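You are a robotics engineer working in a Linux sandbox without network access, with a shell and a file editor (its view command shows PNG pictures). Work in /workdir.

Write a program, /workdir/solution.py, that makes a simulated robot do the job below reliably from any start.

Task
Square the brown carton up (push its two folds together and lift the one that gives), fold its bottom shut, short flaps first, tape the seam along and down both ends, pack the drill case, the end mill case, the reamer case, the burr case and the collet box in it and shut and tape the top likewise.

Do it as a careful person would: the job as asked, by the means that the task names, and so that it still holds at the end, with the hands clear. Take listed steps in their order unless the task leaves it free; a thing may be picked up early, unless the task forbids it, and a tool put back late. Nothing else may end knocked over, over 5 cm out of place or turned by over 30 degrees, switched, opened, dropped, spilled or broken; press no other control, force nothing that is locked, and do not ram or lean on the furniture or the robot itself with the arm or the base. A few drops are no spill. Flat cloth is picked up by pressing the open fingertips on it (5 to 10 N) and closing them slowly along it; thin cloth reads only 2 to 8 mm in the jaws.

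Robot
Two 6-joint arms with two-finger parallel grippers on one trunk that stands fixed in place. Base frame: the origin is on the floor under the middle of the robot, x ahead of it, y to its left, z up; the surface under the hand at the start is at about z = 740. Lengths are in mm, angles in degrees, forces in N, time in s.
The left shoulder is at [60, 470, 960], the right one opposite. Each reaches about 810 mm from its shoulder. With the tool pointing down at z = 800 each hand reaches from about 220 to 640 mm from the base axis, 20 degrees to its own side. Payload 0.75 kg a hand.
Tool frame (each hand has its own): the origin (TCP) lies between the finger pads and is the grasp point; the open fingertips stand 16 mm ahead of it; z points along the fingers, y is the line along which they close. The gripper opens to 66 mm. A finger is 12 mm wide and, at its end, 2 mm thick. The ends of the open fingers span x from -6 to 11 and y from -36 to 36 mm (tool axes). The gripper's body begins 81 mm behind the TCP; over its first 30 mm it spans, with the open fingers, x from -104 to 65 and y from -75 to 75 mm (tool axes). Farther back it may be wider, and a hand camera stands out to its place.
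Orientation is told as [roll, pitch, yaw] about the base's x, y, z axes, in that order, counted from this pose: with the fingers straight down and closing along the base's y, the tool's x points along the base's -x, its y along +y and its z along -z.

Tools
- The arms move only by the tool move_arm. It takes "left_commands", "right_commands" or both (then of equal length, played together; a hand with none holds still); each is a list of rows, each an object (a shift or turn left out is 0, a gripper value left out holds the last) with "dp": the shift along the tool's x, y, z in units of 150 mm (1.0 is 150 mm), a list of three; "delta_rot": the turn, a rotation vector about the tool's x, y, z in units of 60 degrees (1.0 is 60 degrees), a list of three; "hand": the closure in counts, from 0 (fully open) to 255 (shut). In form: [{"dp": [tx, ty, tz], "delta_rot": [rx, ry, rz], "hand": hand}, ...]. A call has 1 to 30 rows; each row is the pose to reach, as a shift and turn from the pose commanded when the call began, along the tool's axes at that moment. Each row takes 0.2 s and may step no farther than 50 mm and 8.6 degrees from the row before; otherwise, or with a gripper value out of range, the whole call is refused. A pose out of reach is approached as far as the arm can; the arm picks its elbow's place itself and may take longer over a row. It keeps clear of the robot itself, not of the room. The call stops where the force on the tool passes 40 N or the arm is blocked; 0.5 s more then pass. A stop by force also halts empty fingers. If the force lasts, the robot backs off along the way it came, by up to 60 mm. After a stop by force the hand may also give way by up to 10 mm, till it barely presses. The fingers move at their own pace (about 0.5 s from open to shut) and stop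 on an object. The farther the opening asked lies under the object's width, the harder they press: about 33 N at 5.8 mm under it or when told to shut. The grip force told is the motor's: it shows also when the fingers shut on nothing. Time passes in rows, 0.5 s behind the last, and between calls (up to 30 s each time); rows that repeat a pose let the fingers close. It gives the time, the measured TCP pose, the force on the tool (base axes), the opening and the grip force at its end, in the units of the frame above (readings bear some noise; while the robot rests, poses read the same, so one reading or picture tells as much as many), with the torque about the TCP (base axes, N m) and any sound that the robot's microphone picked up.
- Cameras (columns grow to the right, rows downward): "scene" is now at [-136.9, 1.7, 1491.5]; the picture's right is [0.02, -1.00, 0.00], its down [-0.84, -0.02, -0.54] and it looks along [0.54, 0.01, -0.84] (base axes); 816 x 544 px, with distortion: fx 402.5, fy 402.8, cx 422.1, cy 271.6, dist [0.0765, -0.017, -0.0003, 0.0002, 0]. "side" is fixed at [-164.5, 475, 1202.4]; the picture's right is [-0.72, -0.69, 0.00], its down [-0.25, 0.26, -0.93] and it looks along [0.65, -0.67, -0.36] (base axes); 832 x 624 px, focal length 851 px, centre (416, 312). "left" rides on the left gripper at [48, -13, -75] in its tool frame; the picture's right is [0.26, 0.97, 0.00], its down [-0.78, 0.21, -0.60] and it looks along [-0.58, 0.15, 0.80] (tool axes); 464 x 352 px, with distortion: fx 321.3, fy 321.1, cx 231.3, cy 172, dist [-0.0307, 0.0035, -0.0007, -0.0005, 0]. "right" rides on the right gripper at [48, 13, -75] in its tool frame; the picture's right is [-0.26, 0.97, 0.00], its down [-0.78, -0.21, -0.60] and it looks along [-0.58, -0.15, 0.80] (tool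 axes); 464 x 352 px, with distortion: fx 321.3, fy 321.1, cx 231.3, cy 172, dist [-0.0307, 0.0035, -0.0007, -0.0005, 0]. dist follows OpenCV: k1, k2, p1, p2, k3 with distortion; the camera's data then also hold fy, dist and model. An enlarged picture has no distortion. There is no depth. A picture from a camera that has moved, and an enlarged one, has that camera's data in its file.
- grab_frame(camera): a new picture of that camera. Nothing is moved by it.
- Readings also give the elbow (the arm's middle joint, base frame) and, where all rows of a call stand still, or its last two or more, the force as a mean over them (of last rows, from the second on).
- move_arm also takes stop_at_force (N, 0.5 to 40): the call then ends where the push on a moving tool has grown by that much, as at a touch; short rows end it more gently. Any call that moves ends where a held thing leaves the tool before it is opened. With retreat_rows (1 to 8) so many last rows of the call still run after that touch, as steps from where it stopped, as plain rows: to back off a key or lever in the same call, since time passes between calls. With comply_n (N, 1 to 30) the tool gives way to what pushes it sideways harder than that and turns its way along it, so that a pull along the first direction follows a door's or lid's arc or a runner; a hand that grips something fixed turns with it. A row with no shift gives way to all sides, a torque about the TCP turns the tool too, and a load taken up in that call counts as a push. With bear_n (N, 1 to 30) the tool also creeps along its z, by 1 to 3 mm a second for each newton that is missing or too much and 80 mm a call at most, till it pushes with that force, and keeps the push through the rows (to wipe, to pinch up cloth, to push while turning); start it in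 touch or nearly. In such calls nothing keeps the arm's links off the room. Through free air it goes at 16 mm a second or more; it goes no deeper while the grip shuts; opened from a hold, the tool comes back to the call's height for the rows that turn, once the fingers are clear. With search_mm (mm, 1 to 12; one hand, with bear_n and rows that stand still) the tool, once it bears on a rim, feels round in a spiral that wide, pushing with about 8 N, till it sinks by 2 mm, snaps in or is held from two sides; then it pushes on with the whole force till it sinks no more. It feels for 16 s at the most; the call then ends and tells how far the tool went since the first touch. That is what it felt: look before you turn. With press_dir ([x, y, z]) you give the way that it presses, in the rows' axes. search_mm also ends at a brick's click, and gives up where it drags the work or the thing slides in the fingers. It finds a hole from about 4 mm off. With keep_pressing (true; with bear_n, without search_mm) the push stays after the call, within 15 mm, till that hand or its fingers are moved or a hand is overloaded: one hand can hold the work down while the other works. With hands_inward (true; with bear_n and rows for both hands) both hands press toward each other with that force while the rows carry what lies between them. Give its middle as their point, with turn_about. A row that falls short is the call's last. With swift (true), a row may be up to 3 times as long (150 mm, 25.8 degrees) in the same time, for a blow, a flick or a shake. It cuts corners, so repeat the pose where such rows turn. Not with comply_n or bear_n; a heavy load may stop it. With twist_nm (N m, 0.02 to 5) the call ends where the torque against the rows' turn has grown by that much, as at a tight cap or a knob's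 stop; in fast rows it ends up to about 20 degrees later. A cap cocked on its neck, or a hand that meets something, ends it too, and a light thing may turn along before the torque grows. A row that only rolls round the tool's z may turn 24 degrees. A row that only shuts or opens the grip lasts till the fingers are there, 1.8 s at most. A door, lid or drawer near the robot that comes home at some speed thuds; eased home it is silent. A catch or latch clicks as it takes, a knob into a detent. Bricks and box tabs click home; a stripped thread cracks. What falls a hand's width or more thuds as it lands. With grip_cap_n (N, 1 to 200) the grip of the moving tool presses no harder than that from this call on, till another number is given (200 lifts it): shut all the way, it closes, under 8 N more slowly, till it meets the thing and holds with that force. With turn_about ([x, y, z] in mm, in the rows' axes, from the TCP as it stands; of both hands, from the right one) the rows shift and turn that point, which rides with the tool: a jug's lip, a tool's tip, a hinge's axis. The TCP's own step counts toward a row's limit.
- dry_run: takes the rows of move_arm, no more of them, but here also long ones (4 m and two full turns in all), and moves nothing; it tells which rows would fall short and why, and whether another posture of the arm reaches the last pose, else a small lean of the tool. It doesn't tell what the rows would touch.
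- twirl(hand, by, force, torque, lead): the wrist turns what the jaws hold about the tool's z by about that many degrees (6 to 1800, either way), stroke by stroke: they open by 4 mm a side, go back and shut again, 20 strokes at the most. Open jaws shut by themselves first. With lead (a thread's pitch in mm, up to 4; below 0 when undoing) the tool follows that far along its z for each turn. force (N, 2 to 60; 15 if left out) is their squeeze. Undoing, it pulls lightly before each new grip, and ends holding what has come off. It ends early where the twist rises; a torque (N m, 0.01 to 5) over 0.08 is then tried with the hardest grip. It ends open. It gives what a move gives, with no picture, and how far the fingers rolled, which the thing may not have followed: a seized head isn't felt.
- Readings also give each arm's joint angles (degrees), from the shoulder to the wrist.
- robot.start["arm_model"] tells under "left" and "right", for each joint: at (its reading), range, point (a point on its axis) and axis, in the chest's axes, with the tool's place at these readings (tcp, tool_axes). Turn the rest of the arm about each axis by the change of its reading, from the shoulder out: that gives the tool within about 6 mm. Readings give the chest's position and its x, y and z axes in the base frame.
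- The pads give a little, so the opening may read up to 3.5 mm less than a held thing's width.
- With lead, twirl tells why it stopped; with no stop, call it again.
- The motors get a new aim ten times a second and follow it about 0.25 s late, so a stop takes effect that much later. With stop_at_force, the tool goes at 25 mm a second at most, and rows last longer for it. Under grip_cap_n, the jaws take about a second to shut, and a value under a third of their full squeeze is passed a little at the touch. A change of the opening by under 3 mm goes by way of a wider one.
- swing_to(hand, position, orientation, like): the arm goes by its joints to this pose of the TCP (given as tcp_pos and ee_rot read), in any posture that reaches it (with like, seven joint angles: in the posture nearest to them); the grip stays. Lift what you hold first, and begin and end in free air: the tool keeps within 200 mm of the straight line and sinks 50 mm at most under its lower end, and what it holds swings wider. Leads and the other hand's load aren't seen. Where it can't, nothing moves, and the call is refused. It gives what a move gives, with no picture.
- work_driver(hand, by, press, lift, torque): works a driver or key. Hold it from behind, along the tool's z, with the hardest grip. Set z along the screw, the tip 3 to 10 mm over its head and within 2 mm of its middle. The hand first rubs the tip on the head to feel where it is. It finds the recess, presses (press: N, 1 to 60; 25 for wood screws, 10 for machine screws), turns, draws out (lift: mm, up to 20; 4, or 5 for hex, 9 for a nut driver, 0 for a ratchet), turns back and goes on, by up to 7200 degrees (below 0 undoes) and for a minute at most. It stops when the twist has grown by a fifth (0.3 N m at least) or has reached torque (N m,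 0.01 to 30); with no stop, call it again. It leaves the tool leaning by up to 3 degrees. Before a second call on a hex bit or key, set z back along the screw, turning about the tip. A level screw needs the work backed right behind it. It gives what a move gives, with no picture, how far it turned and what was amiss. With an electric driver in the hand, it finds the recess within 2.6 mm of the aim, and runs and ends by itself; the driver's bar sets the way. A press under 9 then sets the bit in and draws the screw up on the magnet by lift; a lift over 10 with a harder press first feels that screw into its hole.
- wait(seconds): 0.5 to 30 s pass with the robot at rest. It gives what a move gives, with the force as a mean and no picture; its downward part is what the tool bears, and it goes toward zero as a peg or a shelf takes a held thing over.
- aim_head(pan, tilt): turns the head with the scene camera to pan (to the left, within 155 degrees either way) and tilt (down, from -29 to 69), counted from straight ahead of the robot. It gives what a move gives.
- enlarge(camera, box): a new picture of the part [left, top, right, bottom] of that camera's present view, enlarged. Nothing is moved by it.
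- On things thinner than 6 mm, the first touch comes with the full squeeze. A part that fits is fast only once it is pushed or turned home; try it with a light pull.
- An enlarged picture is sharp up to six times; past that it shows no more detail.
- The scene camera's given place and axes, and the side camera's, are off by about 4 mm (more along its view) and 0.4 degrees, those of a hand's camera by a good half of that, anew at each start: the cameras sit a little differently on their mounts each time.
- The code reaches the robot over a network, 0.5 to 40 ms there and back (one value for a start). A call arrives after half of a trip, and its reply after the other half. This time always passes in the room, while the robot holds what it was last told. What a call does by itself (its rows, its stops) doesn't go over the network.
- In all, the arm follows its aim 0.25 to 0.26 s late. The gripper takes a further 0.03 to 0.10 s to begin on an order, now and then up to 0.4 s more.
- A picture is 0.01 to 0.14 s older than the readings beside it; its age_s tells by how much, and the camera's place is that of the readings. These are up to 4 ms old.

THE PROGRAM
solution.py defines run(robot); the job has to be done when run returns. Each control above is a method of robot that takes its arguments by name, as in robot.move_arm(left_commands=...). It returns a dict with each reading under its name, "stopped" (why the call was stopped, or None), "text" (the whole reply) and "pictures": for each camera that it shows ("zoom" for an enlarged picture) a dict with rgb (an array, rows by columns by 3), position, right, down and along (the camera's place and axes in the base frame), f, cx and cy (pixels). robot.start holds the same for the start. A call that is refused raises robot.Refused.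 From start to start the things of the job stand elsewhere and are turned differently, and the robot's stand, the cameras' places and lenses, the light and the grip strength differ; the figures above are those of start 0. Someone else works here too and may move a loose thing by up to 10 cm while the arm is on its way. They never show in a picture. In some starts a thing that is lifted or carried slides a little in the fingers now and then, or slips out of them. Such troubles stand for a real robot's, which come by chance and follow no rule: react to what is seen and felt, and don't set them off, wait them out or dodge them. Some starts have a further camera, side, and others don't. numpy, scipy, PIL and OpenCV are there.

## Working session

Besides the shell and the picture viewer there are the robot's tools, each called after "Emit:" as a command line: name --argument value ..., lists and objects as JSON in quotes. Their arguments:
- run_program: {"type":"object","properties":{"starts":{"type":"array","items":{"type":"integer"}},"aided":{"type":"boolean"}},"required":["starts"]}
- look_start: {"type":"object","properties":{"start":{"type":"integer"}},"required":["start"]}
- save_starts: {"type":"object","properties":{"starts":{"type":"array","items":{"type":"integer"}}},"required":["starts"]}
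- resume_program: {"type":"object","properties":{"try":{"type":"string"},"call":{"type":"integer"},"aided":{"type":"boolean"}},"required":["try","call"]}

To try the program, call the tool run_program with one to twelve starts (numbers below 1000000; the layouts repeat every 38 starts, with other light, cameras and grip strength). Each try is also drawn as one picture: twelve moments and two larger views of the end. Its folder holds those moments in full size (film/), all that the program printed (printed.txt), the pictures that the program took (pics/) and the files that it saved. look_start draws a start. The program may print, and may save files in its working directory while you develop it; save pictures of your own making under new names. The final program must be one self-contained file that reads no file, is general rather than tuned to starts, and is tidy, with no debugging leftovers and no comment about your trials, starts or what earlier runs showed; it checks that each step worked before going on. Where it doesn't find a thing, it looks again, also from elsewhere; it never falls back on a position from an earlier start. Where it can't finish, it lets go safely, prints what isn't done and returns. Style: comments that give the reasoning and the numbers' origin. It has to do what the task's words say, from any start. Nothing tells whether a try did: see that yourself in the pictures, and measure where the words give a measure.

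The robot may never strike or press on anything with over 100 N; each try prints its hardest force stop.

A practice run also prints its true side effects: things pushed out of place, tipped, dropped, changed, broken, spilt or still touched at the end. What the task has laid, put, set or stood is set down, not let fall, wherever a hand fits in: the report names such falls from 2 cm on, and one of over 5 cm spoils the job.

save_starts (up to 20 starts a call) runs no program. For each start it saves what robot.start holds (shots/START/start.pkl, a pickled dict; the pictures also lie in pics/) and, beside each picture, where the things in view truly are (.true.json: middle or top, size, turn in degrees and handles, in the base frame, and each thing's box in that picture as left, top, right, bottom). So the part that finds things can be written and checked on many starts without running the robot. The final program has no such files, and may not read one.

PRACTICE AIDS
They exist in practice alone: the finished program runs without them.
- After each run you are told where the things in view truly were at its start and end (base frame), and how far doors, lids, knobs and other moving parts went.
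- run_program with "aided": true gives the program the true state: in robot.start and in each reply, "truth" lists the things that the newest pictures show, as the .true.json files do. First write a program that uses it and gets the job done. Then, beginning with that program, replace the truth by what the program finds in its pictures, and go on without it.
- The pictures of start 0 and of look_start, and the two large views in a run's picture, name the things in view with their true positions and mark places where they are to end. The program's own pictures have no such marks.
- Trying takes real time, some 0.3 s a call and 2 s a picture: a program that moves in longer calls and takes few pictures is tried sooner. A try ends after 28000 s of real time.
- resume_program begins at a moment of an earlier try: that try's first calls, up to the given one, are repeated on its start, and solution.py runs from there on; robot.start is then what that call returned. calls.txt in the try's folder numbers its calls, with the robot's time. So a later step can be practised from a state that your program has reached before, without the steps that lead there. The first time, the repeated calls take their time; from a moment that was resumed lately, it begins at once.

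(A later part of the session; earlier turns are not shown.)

```bash
cd /workdir; sed -n 1,420p src/g_job.py
```

```text
# ---------------------------------------------------------------------------------------------
# The job

def moved(before, after, limit=12):
    """Whether two sightings (x, y, yaw, ...) differ by more than sightings do."""
    return np.hypot(*np.subtract(after[:2], before[:2])) > limit or abs(wrap(after[2] - before[2])) > 8


class Job:
    """Each step begins with a look and ends with a check, so that it can be tried again."""

    def __init__(self, robot):
        self.motion = Motion(robot)
        self.eyes = Eyes(self.motion)
        self.layout = self.flat = self.drag = self.lying = self.carton = self.gun = None
        self.grip = None                    # how the right hand holds the gun
        self.taped = False                  # a strip is laid, and has yet to be checked
        self.held = None                    # the case in a hand, the hand, and the path it came by
        self.sunk = NONE                    # how far under its plan that hand found the table
        self.upset = set()                  # cases that may not lie label up any more

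    # Looking

    def find(self, name, near, view):
        """A case that a hand has lost or missed may lie on any side, and then look like the gun's handle."""
        gun = [placed(solid, self.gun, GUN_HEIGHT) for solid, _ in GUN_PARTS]
        return find_case(view, name, vec(*near[:2], TABLE), (0, 90, 180) if name in self.upset else (0,), gun)

    def look_at_case(self, name, near=vec(460, 80, 0), width=800):
        return self.eyes.search(name, partial(self.find, name, near), vec(*near[:2], TABLE), width)

    def look_from_above(self, name):
        """The carton may hide a case from the head, but not from a hand over it."""
        point, obstacles = vec(*self.layout.cases[name][:2], TABLE), self.layout.obstacles(name)
        options = [(hand, tip_at(point + 200 * Z - back * heading(way), leaning(heading(way), lean)))
                   for back, lean in ((50, -15), (120, 0)) for hand in HANDS for way in range(0, 360, 30)]
        hand, pose = max(options, key=lambda option: min(ease(*option, 66, obstacles), 30))
        self.motion.begin({hand: [pose]}, {hand: 66})
        seen = self.find(name, point, self.eyes.hand_view(hand))
        self.motion.rest(hand)
        return seen

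    def locate(self, name):
        """Look for a case where it was, from above, and all over the table."""
        place = self.layout.cases[name]
        seen = self.find(name, place, self.eyes.view(vec(*place[:2], TABLE), 450))
        seen = self.look_from_above(name) if seen is None else seen
        self.layout.cases[name] = self.look_at_case(name, place) if seen is None else seen

    def look_at_gun(self, near, width=550, rolls=(0,)):
        return self.eyes.search('tape gun', partial(find_gun, rolls=rolls), vec(*near[:2], GUN_HEIGHT), width)

    def look_for(self, find, guess, height):
        return self.eyes.search('carton', lambda view: find(view, self.eyes.card(view), guess),
                                vec(*guess[:2], height), 560)

    def look_at_flat(self):
        self.flat = self.look_for(find_flat_again, self.flat, TABLE)
        return self.flat

    def look_at_lying(self):
        self.lying = self.look_for(find_lying, self.lying, TABLE + SHORT / 2)
        return self.lying

    def look(self, **expected):
        self.carton = self.look_for(find_standing, self.carton._replace(**expected), self.carton.height - 40)
        return self.carton

    def approach(self, look, route, jaws):
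        """Bring the hands to the start of a route over a thing. It may have been moved meanwhile,
        so look again from there; the first, unhindered look counts if the two agree."""
        found = look()
        for _ in range(3):
            self.motion.begin(route(found), jaws)
            if not moved(found, look()):
                return found
            self.motion.rest(*HANDS)
            found = look()
        raise Trouble('the work does not stay in its place')

    def survey(self):
        motion, eyes = self.motion, self.eyes
        motion.glide({hand: [motion.folded(hand), REST[hand]] for hand in HANDS})
        eyes.calibrate()
        self.flat = eyes.search('flat carton', find_flat, vec(420, -270, TABLE), 800)
        self.gun = self.look_at_gun(vec(480, -570), 750)
        cases = {name: self.look_at_case(name) for name in CASES}
        table = eyes.map_table([placed(block(size * Z / 2, size), cases[name]) for name, (_, size) in CASES.items()]
                               + [placed(block(*part), self.gun, GUN_HEIGHT) for part in GUN_SHAPE]
                               + [placed(SHEET, self.flat)])
        fixed = [PLATE] + gun_boxes(self.gun) + table.behind()
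        self.drag = plan_drag(self.flat, fixed)
        self.layout = Layout(table, fixed, traffic(self.drag, self.gun), cases)

    # The cases

    def aim_at(self, name, hand, grasp, height):
        """Bring the open hand over a case; its camera has the last look, from a little behind."""
        motion, cases, opening = self.motion, self.layout.cases, CASES[name][1][1] + 16
        place, obstacles = cases[name], self.layout.obstacles(name)
        pose = on_table(name, grasp, place)
        top = lifting(hand, pose, height)[-1]
        hovers = [shifted(lifting(hand, pose, up)[-1], -back * heading(place[2] + grasp.turn))
                  for up, back in ((80, 45), (100, 25), (80, 10), (60, 0))]
        hover = max(hovers, key=lambda option: min(
            12, *(ease(hand, passed, opening, obstacles) for passed in blend(top, option, 4))))
        motion.travel({hand: postures(hand, top)[0][0]}, {hand: opening})
        motion.move(hand, hover)
        motion.trim(hand)
        seen = self.find(name, place, self.eyes.hand_view(hand))
        if seen is None:
            motion.move(hand, top)
            motion.rest(hand)
            self.locate(name)
            seen = cases[name]
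            motion.travel({hand: postures(hand, top)[0][0]})
        turn = wrap(seen[2] - place[2], 360 / len(grasps(name, packing=True)))
        cases[name] = vec(*seen[:2], place[2] + turn, seen[3])
        if moved(place, cases[name], 20):
            raise Trouble(f'the {name} has been moved')

    def pick(self, name, hand, grasp, height):
        """Take a case and lift it. The cases are so low that the fingers first feel for the table."""
        motion = self.motion
        self.aim_at(name, hand, grasp, height)
        path = lifting(hand, on_table(name, grasp, self.layout.cases[name]), height)
        motion.move(hand, path[1])
        motion.settle(hand)
        upset, self.upset = self.upset, self.upset | {name}
        gap = hand_points(path[0], motion.opening(hand))[:, 2].min() - TABLE
        motion.move(hand, shifted(path[0], -gap * Z), shifted(path[0], -(gap + 3) * Z)._replace(push=-3 * Z), step=10)
        self.sunk = (path[0].p[2] - gap - motion.pose(hand).p[2]) * Z
        if self.sunk[2] < -13:
            raise Trouble(f'the fingers came down on something, not beside the {name}')
        path = [shifted(pose, -self.sunk) for pose in path]
        motion.move(hand, path[0])
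        motion.grip({hand: 0}, grip_cap_n=200)
        self.check_held(name, hand)
        self.held = name, hand, path
        motion.move(hand, *path[1:], step=20)
        self.check_held(name, hand)
        self.upset = upset

    def check_held(self, name, hand):
        if not -6 < self.motion.opening(hand) - CASES[name][1][1] < 5:
            raise Trouble(f'the {name} is not squarely in the jaws ({self.motion.opening(hand)} mm)')

    def set_down(self, path, opening):
        """Carry the case to the first pose of a path, and on till it bears on what is under it."""
        motion, (name, hand, _) = self.motion, self.held
        motion.glide({hand: [postures(hand, path[0])[0][0]]})
        motion.trim(hand)
        motion.move(hand, *path[1:-1], step=15)
        motion.settle(hand)
        motion.move(hand, path[-1]._replace(push=-1.5 * Z), step=6)
        if motion.lag(hand)[2] < -15:
            raise Trouble(f'the {name} is caught on something above its place')
        motion.grip({hand: motion.opening(hand) + opening + 1})
        self.held = None
        motion.move(hand, *path[-2::-1], step=20)
        motion.rest(hand)

    def draw(self, hand, path):
        """Move a thing under the fingertips."""
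        motion = self.motion
        motion.travel({hand: postures(hand, path[0])[0][0]}, {hand: 0})
        motion.move(hand, path[1], step=15)
        motion.settle(hand)
        motion.move(hand, *path[2:], step=8)
        motion.rest(hand)

    def draw_case(self, name, plan):
        """Tells whether there was a way to."""
        if plan:
            self.upset.add(name)
            self.draw(*plan)
            self.locate(name)
        return bool(plan)

    def lay_flat(self, name):
        """Find a case, and tip it over if it stands on a narrow side."""
        layout, (_, width, height) = self.layout, CASES[name][1]
        self.locate(name)
        for _ in range(3):
            if layout.cases[name][3] != 90 or abs(width - height) < 5:
                return
            self.draw_case(name, layout.toppling(name))
        raise Trouble(f'the {name} stands on its edge')

    def improve(self, names):
        """Put the first of these cases that allows it in a better place, or else draw one nearer."""
        layout = self.layout
        for name in names:
            if move := layout.parking(name):
                hand, grasp, place = move
                self.pick(name, hand, grasp, layout.carry)
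                self.set_down(lifting(hand, shifted(on_table(name, grasp, place), -self.sunk), layout.carry)[::-1], 16)
                layout.cases[name] = self.look_at_case(name, place, 400)
                layout.parked.add(name)
                return True
        return any(not layout.all_holds(name) and self.draw_case(name, layout.drawing_near(name)) for name in names)

    def clear_table(self):
        layout = self.layout
        layout.carton = [Box(vec(*self.flat[:2], TABLE), rot(Z, self.flat[2]), vec(175, 123, 12))]
        for name in CASES:
            self.lay_flat(name)
        for _ in range(3 * len(CASES)):
            if not self.improve(layout.to_move()):
                break
        for name in filter(layout.in_the_way, CASES):
            raise Trouble(f'there is no room to move the {name} out of the way')

    def is_packed(self, name):
        return shows_inside(self.eyes.view(self.carton.rim, 400), self.carton, name)

    def pack(self, name):
        carton, layout = self.look(), self.layout
        layout.carton, layout.carry = carton_boxes(carton), 190
        if not self.is_packed(name):        # it may have slipped from the fingers over the carton
            self.lay_flat(name)
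            for _ in range(3):
                if layout.packing(name, layout.cases[name], carton)[0] > 0 or not self.improve([name]):
                    break
            room, hand, grasp = layout.packing(name, layout.cases[name], carton)
            if room < -6:
                raise Trouble(f'the {name} cannot be taken from where it lies')
            self.pick(name, hand, grasp, 190)
            carton = self.carton if moved(carton, self.look()) else carton
            self.set_down([shifted(in_carton(name, grasp, carton, *how), -self.sunk)
                           for how in ((175, 0), (60, 0.8), (30, 1), (0, 1))], 8)
            if not self.is_packed(name):
                raise Trouble(f'the {name} does not show in the carton')
        del layout.cases[name]

    # The carton

    def drag_flat(self):
        """Drag the flat carton under the open right fingertips, pressed on with 6 N. It follows
        only 60 % of their turn, so a large one is overdone, and made before it goes on its way."""
        motion, via, end = self.motion, self.drag[1], self.drag[-1]

        def places(start):
            start = vec(*start[:2], wrap(start[2] + 90) - 90)
            turn = end[2] - start[2]
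            return stirred(start, via, end if abs(turn) < 16 else vec(*via[:2], start[2] + np.clip(1.4 * turn, -70, 70)))

        way = places(self.approach(self.look_at_flat, lambda start: {
            RIGHT: [pressing_flat(start, 70)] + [pressing_flat(place) for place in places(start)]}, {RIGHT: 66}))
        motion.move(RIGHT, pressing_flat(way[0], 15))
        motion.settle(RIGHT)
        motion.move(RIGHT, *(pressing_flat(place, push=6) for place in way), step=8, turn=2)
        motion.move(RIGHT, pressing_flat(way[-1]), pressing_flat(way[-1], 70))
        motion.rest(RIGHT)
        self.flat = self.eyes.search('flat carton', find_flat, vec(*way[-1][:2], TABLE), 600)

    def place_flat(self):
        self.look_at_flat()
        for _ in range(6):
            if not moved(self.drag[-1], self.flat, 20):
                return
            self.drag_flat()
        raise Trouble('the flat carton does not follow the fingers')

    def start_fold(self, place, height):
        """Push the folds together and lift the right one; tells whether it gave, and if not lays
        the carton down again. The flat carton's creases lie only 3 mm off the line of the push,
        so the fold gives only to 22 N from a fingertip 3 to 9 mm over the table, which is felt
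        for first. By 35 degrees, a fold that gives has brought the hands 16 mm closer."""
        motion, way = self.motion, heading(place[2])
        motion.both(beside_folds(place, 20))
        motion.settle(*HANDS)
        motion.both(beside_folds(place, 0, 3), step=5)
        level = tip_of(motion.pose(RIGHT))[2] + height
        for ahead, share in ((0, 1), (3, 0.8), (3, 0.7), (3, 0.6)):
            rise = level - tip_of(motion.pose(RIGHT))[2]
            motion.lift(RIGHT, share * rise * Z - ahead * way)
        offset = (motion.goal(RIGHT).p - squaring(place, 2)[1].p)[2] * Z

        def push(*steps):
            pairs = [squaring(place, *how) for how in steps]
            motion.both(*((left, right._replace(p=right.p + offset)) for left, right in pairs), step=8)
            return np.linalg.norm(tip_of(motion.pose(LEFT)) - tip_of(motion.pose(RIGHT)))

        if push((2, 0), (2, 6), (2, 20), (4, 22)) - push((10, 20), (20, 13), (35, 8)) > 7:
            return True
        push((15, 8), (2, 4), (2, 0))
        motion.both(beside_folds(place, 8), beside_folds(place, 20))
        return False

    def square_up(self):
        """Lift the fold that gives, and take the carton as far past square as it springs back."""
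        motion = self.motion
        self.place_flat()
        place = self.approach(self.look_at_flat, lambda place: by_hand(
            [beside_folds(place, 80)] + [squaring(place, angle) for angle in (2, 35, 65, 95)]), {LEFT: 0, RIGHT: 0})
        way = heading(place[2])
        if not any(self.start_fold(place, height) for height in (6.5, 8, 5)):
            raise Trouble('the fold did not give')
        motion.both(*(squaring(place, *how) for how in ((50, 6), (65, 5), (80, 4), (95, 3))), step=8)
        # From here the right fingertips' friction holds the carton, and the left make way.
        motion.move(RIGHT, squaring(place, 98, inward=8)[1])
        motion.move(LEFT, *(shifted(motion.goal(LEFT), up * Z - back * way) for back, up in ((30, 15), (150, 165))))
        motion.move(RIGHT, *(squaring(place, angle, inward=inward)[1] for angle, inward in (
            (106, 6), (114, 4.5), (122, 3), (130, 1), (136, 1), (125, 1), (112, 1), (100, 1), (92, -2))), step=10)
        motion.move(RIGHT, *(shifted(motion.goal(RIGHT), 20 * Z + back * way) for back in (0, 50)), step=10)
        motion.rest(*HANDS)
        self.lying = vec(*(vec(*place[:2], 0) - 80 * way)[:2], place[2], 3)
        if abs(self.look_at_lying()[3]) > 25:
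            raise Trouble('the carton has not stayed square')

    def stand_up(self):
        """Turn the carton onto its top flaps, so that its bottom is uppermost."""
        motion, high = self.motion, vec(*FOLDING[:2], TABLE + 165)

        def route(lying):
            middle, yaw = lying_middle(lying), lying[2] + 180
            way = [standing_up(middle + 120 * Z, yaw, 0, gap=70), standing_up(middle, yaw, 0, gap=25),
                   standing_up(middle, yaw, 0), standing_up(middle, yaw, 0, 10)]
            way += [standing_up(middle + k * (high - middle), yaw, roll, 10)
                    for k, roll in ((0.3, 5), (0.6, 15), (1, 45))]
            return way + [standing_up(high, yaw + k * wrap(FOLDING.yaw - yaw), 45 + 45 * k, 10)
                          for k in (0.25, 0.5, 0.75, 1)]

        way = route(self.approach(self.look_at_lying, lambda lying: by_hand(route(lying)), {LEFT: 60, RIGHT: 0}))
        motion.both(way[1])
        motion.settle(*HANDS)
        motion.both(*way[2:4], step=8)
        motion.both(*way[4:], step=12, turn=4)
        middle = FOLDING.rim - 50 * Z
        motion.both(*(standing_up(middle, FOLDING.yaw, 90, *how) for how in ((10, 0), (0, 3), (0, 20))), step=8)
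        left, right = standing_up(middle + 168 * Z, FOLDING.yaw, 90, gap=45)
        motion.both((tip_at(tip_of(left), rot(FOLDING.across, -35) @ left.R), right))
        motion.rest(*HANDS)
        self.carton = FOLDING
        self.look()

    def fold_short_flaps(self):
        """Bend the short flaps in, press them down inside, and pinch each till it stands 19 degrees
        from its wall or meets the cases. The crease springs back by 57 degrees from there, and a
        short flap that stays over 5 degrees up would jam the long ones with its edges."""
        motion = self.motion
        carton = self.approach(self.look, lambda carton: by_hand(short_flaps(carton)), {LEFT: 56, RIGHT: 56})
        way = short_flaps(carton)
        motion.both(way[1], step=15)
        motion.settle(*HANDS)
        motion.both(*way[2:], step=8)
        for _ in range(2):
            depths = {hand: carton.height - 3 - tip_of(motion.pose(hand))[2] for hand in HANDS}
            if min(depths.values()) < 15:
                raise Trouble('a short flap did not go down inside')
            motion.pinch({hand: 3.5 + depth * sin(19) / cos(19) for hand, depth in depths.items()}, 15)
        motion.call('wait', seconds=1)
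        motion.pinch({LEFT: 56, RIGHT: 56}, 200)
        motion.both(*([short_flap(carton, hand, *how) for hand in HANDS] for how in ((40, 0), (25, 55), (-25, 85))),
                    step=15)
        motion.rest(*HANDS)
        if min(self.look(flaps=(90, 90) + carton.flaps[2:]).flaps[:2]) < 70:
            raise Trouble('a short flap has not stayed down')

    def fold_long_flaps(self):
        """Bend both long flaps in at once; the left hand then keeps them down alone."""
        motion = self.motion

        def first(carton):
            return min(0, min(carton.flaps[2:]) - 25) if min(carton.flaps[2:]) < -20 else 0

        def route(carton):
            near = long_flaps(carton, first(carton), gap=20, beyond=40)
            return ([[shifted(pose, 50 * Z) for pose in near], near,
                     long_flaps(carton, first(carton), gap=20 if first(carton) == 0 else 0)]
                    + [long_flaps(carton, angle) for angle in (0, 45, 90)] + [long_flaps(carton, 90, roll=0)])

        carton = self.carton = self.approach(self.look, lambda carton: by_hand(route(carton)), {LEFT: 60, RIGHT: 0})
        motion.both(*route(carton)[1:3])
        motion.settle(*HANDS)
        pushes = motion.bend(partial(long_flaps, carton), np.arange(90, first(carton), -10)[::-1], vec(4, 4))
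        motion.move(LEFT, *(long_flaps(carton, 90, pushes + 3, roll=roll)[0] for roll in (-40, -20, 0)), turn=4)
        if tip_of(motion.pose(LEFT))[2] > carton.height + 14:
            raise Trouble('the long flaps did not go down')
        motion.lift(RIGHT, 80 * Z + 40 * carton.across)
        motion.rest(RIGHT)
        self.look(flaps=(90,) * 4)

    # The tape gun

    def round_gun(self):
        """What the gun has to keep clear of."""
        cases = [case_box(name, place) for name, place in self.layout.cases.items()]
        return [PLATE] + cases + self.layout.table.behind() + carton_boxes(self.carton)

    def take_handle(self, pose):
        motion = self.motion
        motion.move(RIGHT, shifted(pose, 40 * Z))
        motion.settle(RIGHT)
        motion.move(RIGHT, pose, step=10)
        motion.grip({RIGHT: 0}, grip_cap_n=200)
        if not 17 < motion.opening(RIGHT) < 28:
            raise Trouble(f'the gun\'s handle is not squarely in the jaws ({motion.opening(RIGHT)} mm)')

    def leave_handle(self):
        motion = self.motion
        motion.grip({RIGHT: 50})
        self.grip = None
        motion.lift(RIGHT, 30 * Z - 50 * motion.goal(RIGHT).R[:, 2])
        motion.rest(RIGHT)

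    def lay_gun_back(self, up):
        """Lift the gun along a path by its handle's end, and lay it on its plate in its place."""
        motion, arm, down = self.motion, self.motion.arms[RIGHT], laying_gun(self.gun)
        motion.travel({RIGHT: postures(RIGHT, up[0])[0][0]}, {RIGHT: 50})
        motion.trim(RIGHT)
        self.take_handle(up[1])
        arm.load = GUN_WEIGHT, NONE
        motion.move(RIGHT, *up[2:], step=12)
        motion.glide({RIGHT: [postures(RIGHT, down[0])[0][0]]})
        motion.move(RIGHT, *down[1:-1], step=12)
        arm.load = 0.0, NONE
```

```bash
cd /workdir; sed -n 420,720p src/g_job.py
```

```text
        arm.load = 0.0, NONE
        motion.move(RIGHT, down[-1], step=5)
        self.leave_handle()

    def restore_gun(self):
        """See that the gun lies on its plate near its place; it may have slipped from the fingers."""
        for _ in range(6):
            place = self.look_at_gun(self.gun, 900, GUN_LIES)
            if place[3] == 0 and np.hypot(*(place - self.gun)[:2]) < 40 and abs(wrap(place[2] - self.gun[2])) < 20:
                return
            place = self.look_at_gun(place, 550, GUN_LIES)
            if up := abs(place[3]) != 90 and hanging_gun(place, self.round_gun()):
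                self.lay_gun_back(up)
            elif plan := drawing_gun(place, self.round_gun()):
                self.draw(*plan)
            else:
                break
        raise Trouble('the tape gun cannot be brought back to its place')

    def fetch_gun(self):
        motion = self.motion
        pose = on_gun(self.approach(lambda: self.look_at_gun(self.gun), lambda place: {
            RIGHT: [shifted(on_gun(place), height * Z) for height in (110, 0)]}, {RIGHT: 50}))
        self.take_handle(pose)
        self.grip = gun_grip(50)
        motion.arms[RIGHT].load = GUN_WEIGHT, self.grip.R.T @ vec(80, 10, 0)
        motion.move(RIGHT, shifted(pose, 40 * Z), step=8)
        motion.move(RIGHT, shifted(pose, 110 * Z))

    def carry_gun(self, pose):
        motion, arm, end = self.motion, self.motion.arms[RIGHT], postures(RIGHT, pose)[0][0]
        if arm.guessed or arm.q[4] < 0:
            return motion.travel({RIGHT: end})
        table = Box(vec(0, 0, TABLE), np.eye(3), vec(2000, 2000, 25))
        motion.glide({RIGHT: gun_route(arm.q, end, self.grip, [table] + self.round_gun())})

    def roller(self):
        """Where the gun's roller is: along the seam, and over the rim."""
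        pose = self.motion.pose(RIGHT)
        point = pose.p + pose.R @ self.grip.R.T @ (ROLLER - self.grip.p) - self.carton.rim
        return point @ self.carton.along, point[2]

    def roll(self, *way, step=6):
        self.motion.move(RIGHT, *(gunning(self.carton, self.grip, *how) for how in way), step=step, turn=3)

    def look_at_grip(self):
        motion = self.motion
        pose = motion.pose(RIGHT)
        grip = find_grip(self.eyes.view(pose.p - 40 * Z, 500), pose, self.grip)
        if grip is None or not 17 < motion.opening(RIGHT) < 28:
            raise Trouble('the gun is not squarely in the hand')
        self.grip = grip

    def steady_carton(self):
        """The left fingertips press on the far long flap, beside the gun's way."""
        motion, carton = self.motion, self.carton
        press = tip_at(carton.rim + 10 * carton.along - 55 * carton.across + 2 * Z,
                       leaning(-heading(carton.yaw - 55), 40, -90))
        motion.lift(LEFT, 30 * Z + 10 * carton.along)
        motion.move(LEFT, shifted(press, 35 * Z), jaw=0)
        motion.move(LEFT, press, press._replace(push=-12 * Z), step=10)

    def lay_strip(self, halfway):
        """Press the tape on 58 mm down the right end, and roll up, along the seam and down the
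        left end. The roller's radius is 14 mm. The tape sticks only where the roller bears on
        it, so the push turns slowly round each edge. It snaps at a gap, but also where it meets
        another strip down an end. Tells whether the strip stayed whole from edge to edge."""
        motion = self.motion
        self.roll(BEFORE_END, step=20)
        self.look_at_grip()
        self.roll((-145, -55, 282), step=20)
        motion.settle(RIGHT)
        self.roll((-135, -58, 282), (-116, -58, 282), (-116, -58, 282, (7, 0)), (-116, -30, 282, (7, 2)))
        motion.heard = ''
        # The first edge is felt, since the handle may have slid in the jaws: the roller's middle
        # is about as far over the rim as it has gone ahead of the wall.
        self.roll((-116, -16, 282, (6, 3)), step=3)
        wall = self.roller()[0]
        for level in range(-12, 40, 4):
            self.roll((-116, level, 282, (6, 2)))
            ahead = self.roller()[0] - wall
            if ahead > 4:
                break
        else:
            raise Trouble('the roller did not come to the first edge')
        for level in level - min(ahead, 14) + vec(15, 20, 25):
            self.roll((-115, level, 282, (5, 2)), (-109, level + 4, 281, (4, 0)), (-101, level + 2, 280, (3, -4)),
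                      (-88, level, 279, (3, -7)), (-80, level, 279, (3, -7)), step=3)
            if self.roller()[0] > -80:
                break
        else:
            raise Trouble('the roller did not get over the first edge')
        self.roll((-20, level, 276, (3, -8)))
        level = self.roller()[1]
        halfway()
        self.roll(*((along, level, tilt, (3, -8)) for along, tilt in ((20, 262), (45, 235), (65, 208))))
        # The far edge is felt: the roller drops over it. Wrist and jaws have given 8 mm that the
        # joints do not read; with any more the roller would leap off, and the tape not stick again.
        level = self.roller()[1] + 8
        for along in range(69, 140, 4):
            self.roll((along, level, 208, (3, -8)))
            if self.roller()[1] < level - 13:
                break
        else:
            raise Trouble('the roller did not drop over the far edge')
        self.roll(*((along, level - down, 208, (push, -8)) for down, push in ((4, 1), (8, -1), (12, -3.5))), step=3)
        whole = 'snap' not in motion.heard
        self.roll((along, level - 60, 208, (-3.5, -6)), step=3)
        # Tilted and drawn away, the gun cuts the tape.
        along, height = self.roller()
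        self.roll((along + 10, height, 222), (along + 45, height + 5, 250))
        self.roll((150, 60, 255), step=20)
        return whole

    def tape(self):
        """Once the tape holds the flaps, the left hand leaves the seam. A strip that has a gap
        gets another on top."""
        motion = self.motion
        self.carry_gun(gunning(self.carton, self.grip, *BEFORE_END))
        for halfway in (self.steady_carton, lambda: None, lambda: None):
            whole = self.lay_strip(halfway)
            self.roll((0, 70, 275), (-130, 40, 280), step=20)
            if whole:
                motion.lift(LEFT, 40 * Z)
                motion.rest(LEFT)
                return
        raise Trouble('the tape did not run in one piece')

    def return_gun(self):
        motion, pose = self.motion, on_gun(self.gun)
        self.carry_gun(shifted(pose, 110 * Z))
        motion.move(RIGHT, shifted(pose, 40 * Z))
        motion.settle(RIGHT)
        motion.move(RIGHT, shifted(pose, 12 * Z), step=5)
        motion.arms[RIGHT].load = 0.0, NONE
        motion.move(RIGHT, pose, step=3)
        self.leave_handle()

    def check_tape(self):
        """The right end faces away from the head, so the right hand looks at it."""
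        motion, carton = self.motion, self.look()
        if min(carton.flaps[2:]) < 80 or not shows_tape(self.eyes.view(carton.rim, 400), carton, 1):
            raise Trouble('the tape does not run along the seam and down its left end')
        way = heading(carton.yaw - 15)
        motion.begin({RIGHT: [tip_at(carton.sides[1][0] - 80 * way + 45 * Z, leaning(way, 30))]}, {RIGHT: 66})
        view = self.eyes.hand_view(RIGHT)
        motion.rest(RIGHT)
        if not shows_tape(view, carton, -1):
            raise Trouble('the tape does not run down the right end')

    def seal(self):
        self.restore_gun()
        if not self.taped:
            if moved(FOLDING, self.look(), 25) or abs(self.carton.skew) > 8:
                self.set_straight()
            if max(self.carton.flaps[2:]) < 25:     # else the long flaps cover the short ones
                self.fold_short_flaps()
            self.fold_long_flaps()
            self.fetch_gun()
            self.tape()
            self.taped = True
            self.return_gun()
            self.restore_gun()
        self.taped = False
        self.check_tape()

    def turn_over(self):
        """Turn the carton onto its taped bottom, at the place for packing."""
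        motion, high = self.motion, vec(*(FOLDING.rim + PACKING.rim)[:2] / 2, TABLE + 175)

        def route(carton):
            middle, yaw = carton.rim - DEPTH / 2 * Z, carton.yaw
            way = [turning_over(middle + 120 * Z, yaw, 180, gap=60), turning_over(middle, yaw, 180, gap=25),
                   turning_over(middle, yaw, 180), turning_over(middle, yaw, 180, 10),
                   turning_over(vec(*middle[:2], high[2]), yaw, 180, 10)]
            way += [turning_over(high, np.interp(roll, [120, 180], [PACKING.yaw, yaw]), roll, 10)
                    for roll in range(160, -1, -20)]
            return way + [turning_over(PACKING.rim - 8 * Z, PACKING.yaw, 0, 10)]

        way = route(self.approach(self.look, lambda carton: by_hand(route(carton)), {LEFT: 60, RIGHT: 0}))
        motion.both(way[1])
        motion.settle(*HANDS)
        motion.both(*way[2:4], step=8)
        motion.both(*way[4:], step=12, turn=4)
        self.leave(PACKING.rim - DEPTH / 2 * Z, PACKING.yaw)
        self.carton = PACKING
        self.look(flaps=(0,) * 4)

    def leave(self, middle, yaw):
        self.motion.both(turning_over(middle, yaw, 0, 10), step=6)
        self.motion.both(*(turning_over(middle + 4 * Z, yaw, 0, gap=gap) for gap in (3, 25)), step=8)
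        self.motion.both(turning_over(middle + 180 * Z, yaw, 0, gap=45))
        self.motion.rest(*HANDS)

    def spread_long_flaps(self):
        """Bend the long flaps outward, so that a hand fits in. Each hand pushes the harder the
        more it trails, which keeps the two in balance and the carton in its place."""
        motion = self.motion

        def route(carton):
            return ([spreading(carton, 0, gap=10, beyond=beyond) for beyond in (53, 0)]
                    + [spreading(carton, angle) for angle in range(0, 121, 15)])

        carton = self.approach(self.look, lambda carton: by_hand(route(carton)), {LEFT: 0, RIGHT: 64})
        motion.both(route(carton)[1])
        motion.bend(partial(spreading, carton), range(10, 116, 15), vec(4, 4))
        motion.call('wait', seconds=3)
        motion.both(*(spreading(carton, angle, gap=5) for angle in (100, 80, 60)),
                    spreading(carton, 30, gap=10, beyond=73), step=12)
        motion.rest(*HANDS)
        if max(self.look(flaps=PACKING.flaps).flaps[2:]) > -35:
            raise Trouble('the long flaps have not stayed spread')

    def set_straight(self):
        """Slide the carton between the hands to the place for folding. The two left fingertips
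        also bring the short wall square to the line of the push. They hold it 35 mm under the
        rim, which keeps the left gripper over the robot's deck."""
        motion, goal = self.motion, FOLDING._replace(height=self.carton.height)

        def route(carton):
            middle, yaw = carton.rim - 35 * Z, carton.yaw
            way = [turning_over(middle + 160 * Z, yaw, 0, gap=50), turning_over(middle, yaw, 0, gap=25),
                   turning_over(middle, yaw, 0), turning_over(middle, yaw, 0, 10)]
            return way + [turning_over(middle + k * (goal.rim - carton.rim), yaw + k * (goal.yaw - yaw), 0, 10)
                          for k in (0.25, 0.5, 0.75, 1)]

        way = route(self.approach(self.look, lambda carton: by_hand(route(carton)), {LEFT: 60, RIGHT: 0}))
        motion.both(way[1])
        motion.settle(*HANDS)
        motion.both(*way[2:], step=8, turn=3)
        self.leave(goal.rim - 35 * Z, goal.yaw)
        if moved(goal, self.look(x=goal.x, y=goal.y, yaw=goal.yaw, skew=0), 25) or abs(self.carton.skew) > 10:
            raise Trouble('the carton does not stand square in its place')

    # The whole

    def withdraw(self):
        """After a trouble: lay what is held back where it came from, and take the hands away."""
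        motion = self.motion
        if motion.opening(RIGHT) < 10:
            self.grip = None
        if not self.grip:
            motion.arms[RIGHT].load = 0.0, NONE
        if self.held:
            self.upset.add(self.held[0])
            self.held = self.held if motion.opening(self.held[1]) > 10 else None
        for hand in (RIGHT, LEFT):
            loaded = hand == RIGHT and self.grip or self.held and hand == self.held[1]
            if not loaded and 4 < motion.opening(hand) < 50:
                motion.pinch({hand: motion.opening(hand) + 15}, 200)
            motion.back_out(hand)
        if self.grip:
            self.return_gun()
        if self.held:
            _, hand, path = self.held
            motion.travel({hand: postures(hand, path[-1])[0][0]})
            self.set_down(path[::-1], 16)

    def attempt(self, words, step, *arguments):
        """Try a step up to four times; tells whether it worked."""
        for _ in range(4):
            try:
                step(*arguments)
                return True
            except Trouble as trouble:
                print(f'Trying to {words}: {trouble}.')
            for _ in range(3):
                try:
                    self.withdraw()
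                    break
                except Trouble as trouble:
                    print(f'Withdrawing: {trouble}.')
            else:
                break
        return False

    def steps(self):
        return [('look over the table', self.survey), ('make room', self.clear_table),
                ('square the carton up', self.square_up),
                ('stand it bottom up', self.stand_up), ('fold and tape its bottom', self.seal),
                ('turn it over', self.turn_over), ('spread its flaps', self.spread_long_flaps),
                *((f'pack the {name}', self.pack, name) for name in CASES),
                ('fold and tape its top', self.seal)]


def run(robot):
    job = Job(robot)
    steps = job.steps()
    while steps and job.attempt(*steps[0]):
        del steps[0]
    print('Not done: ' + '; '.join(step[0] for step in steps) + '.' if steps else 'The carton is packed and sealed.')
```

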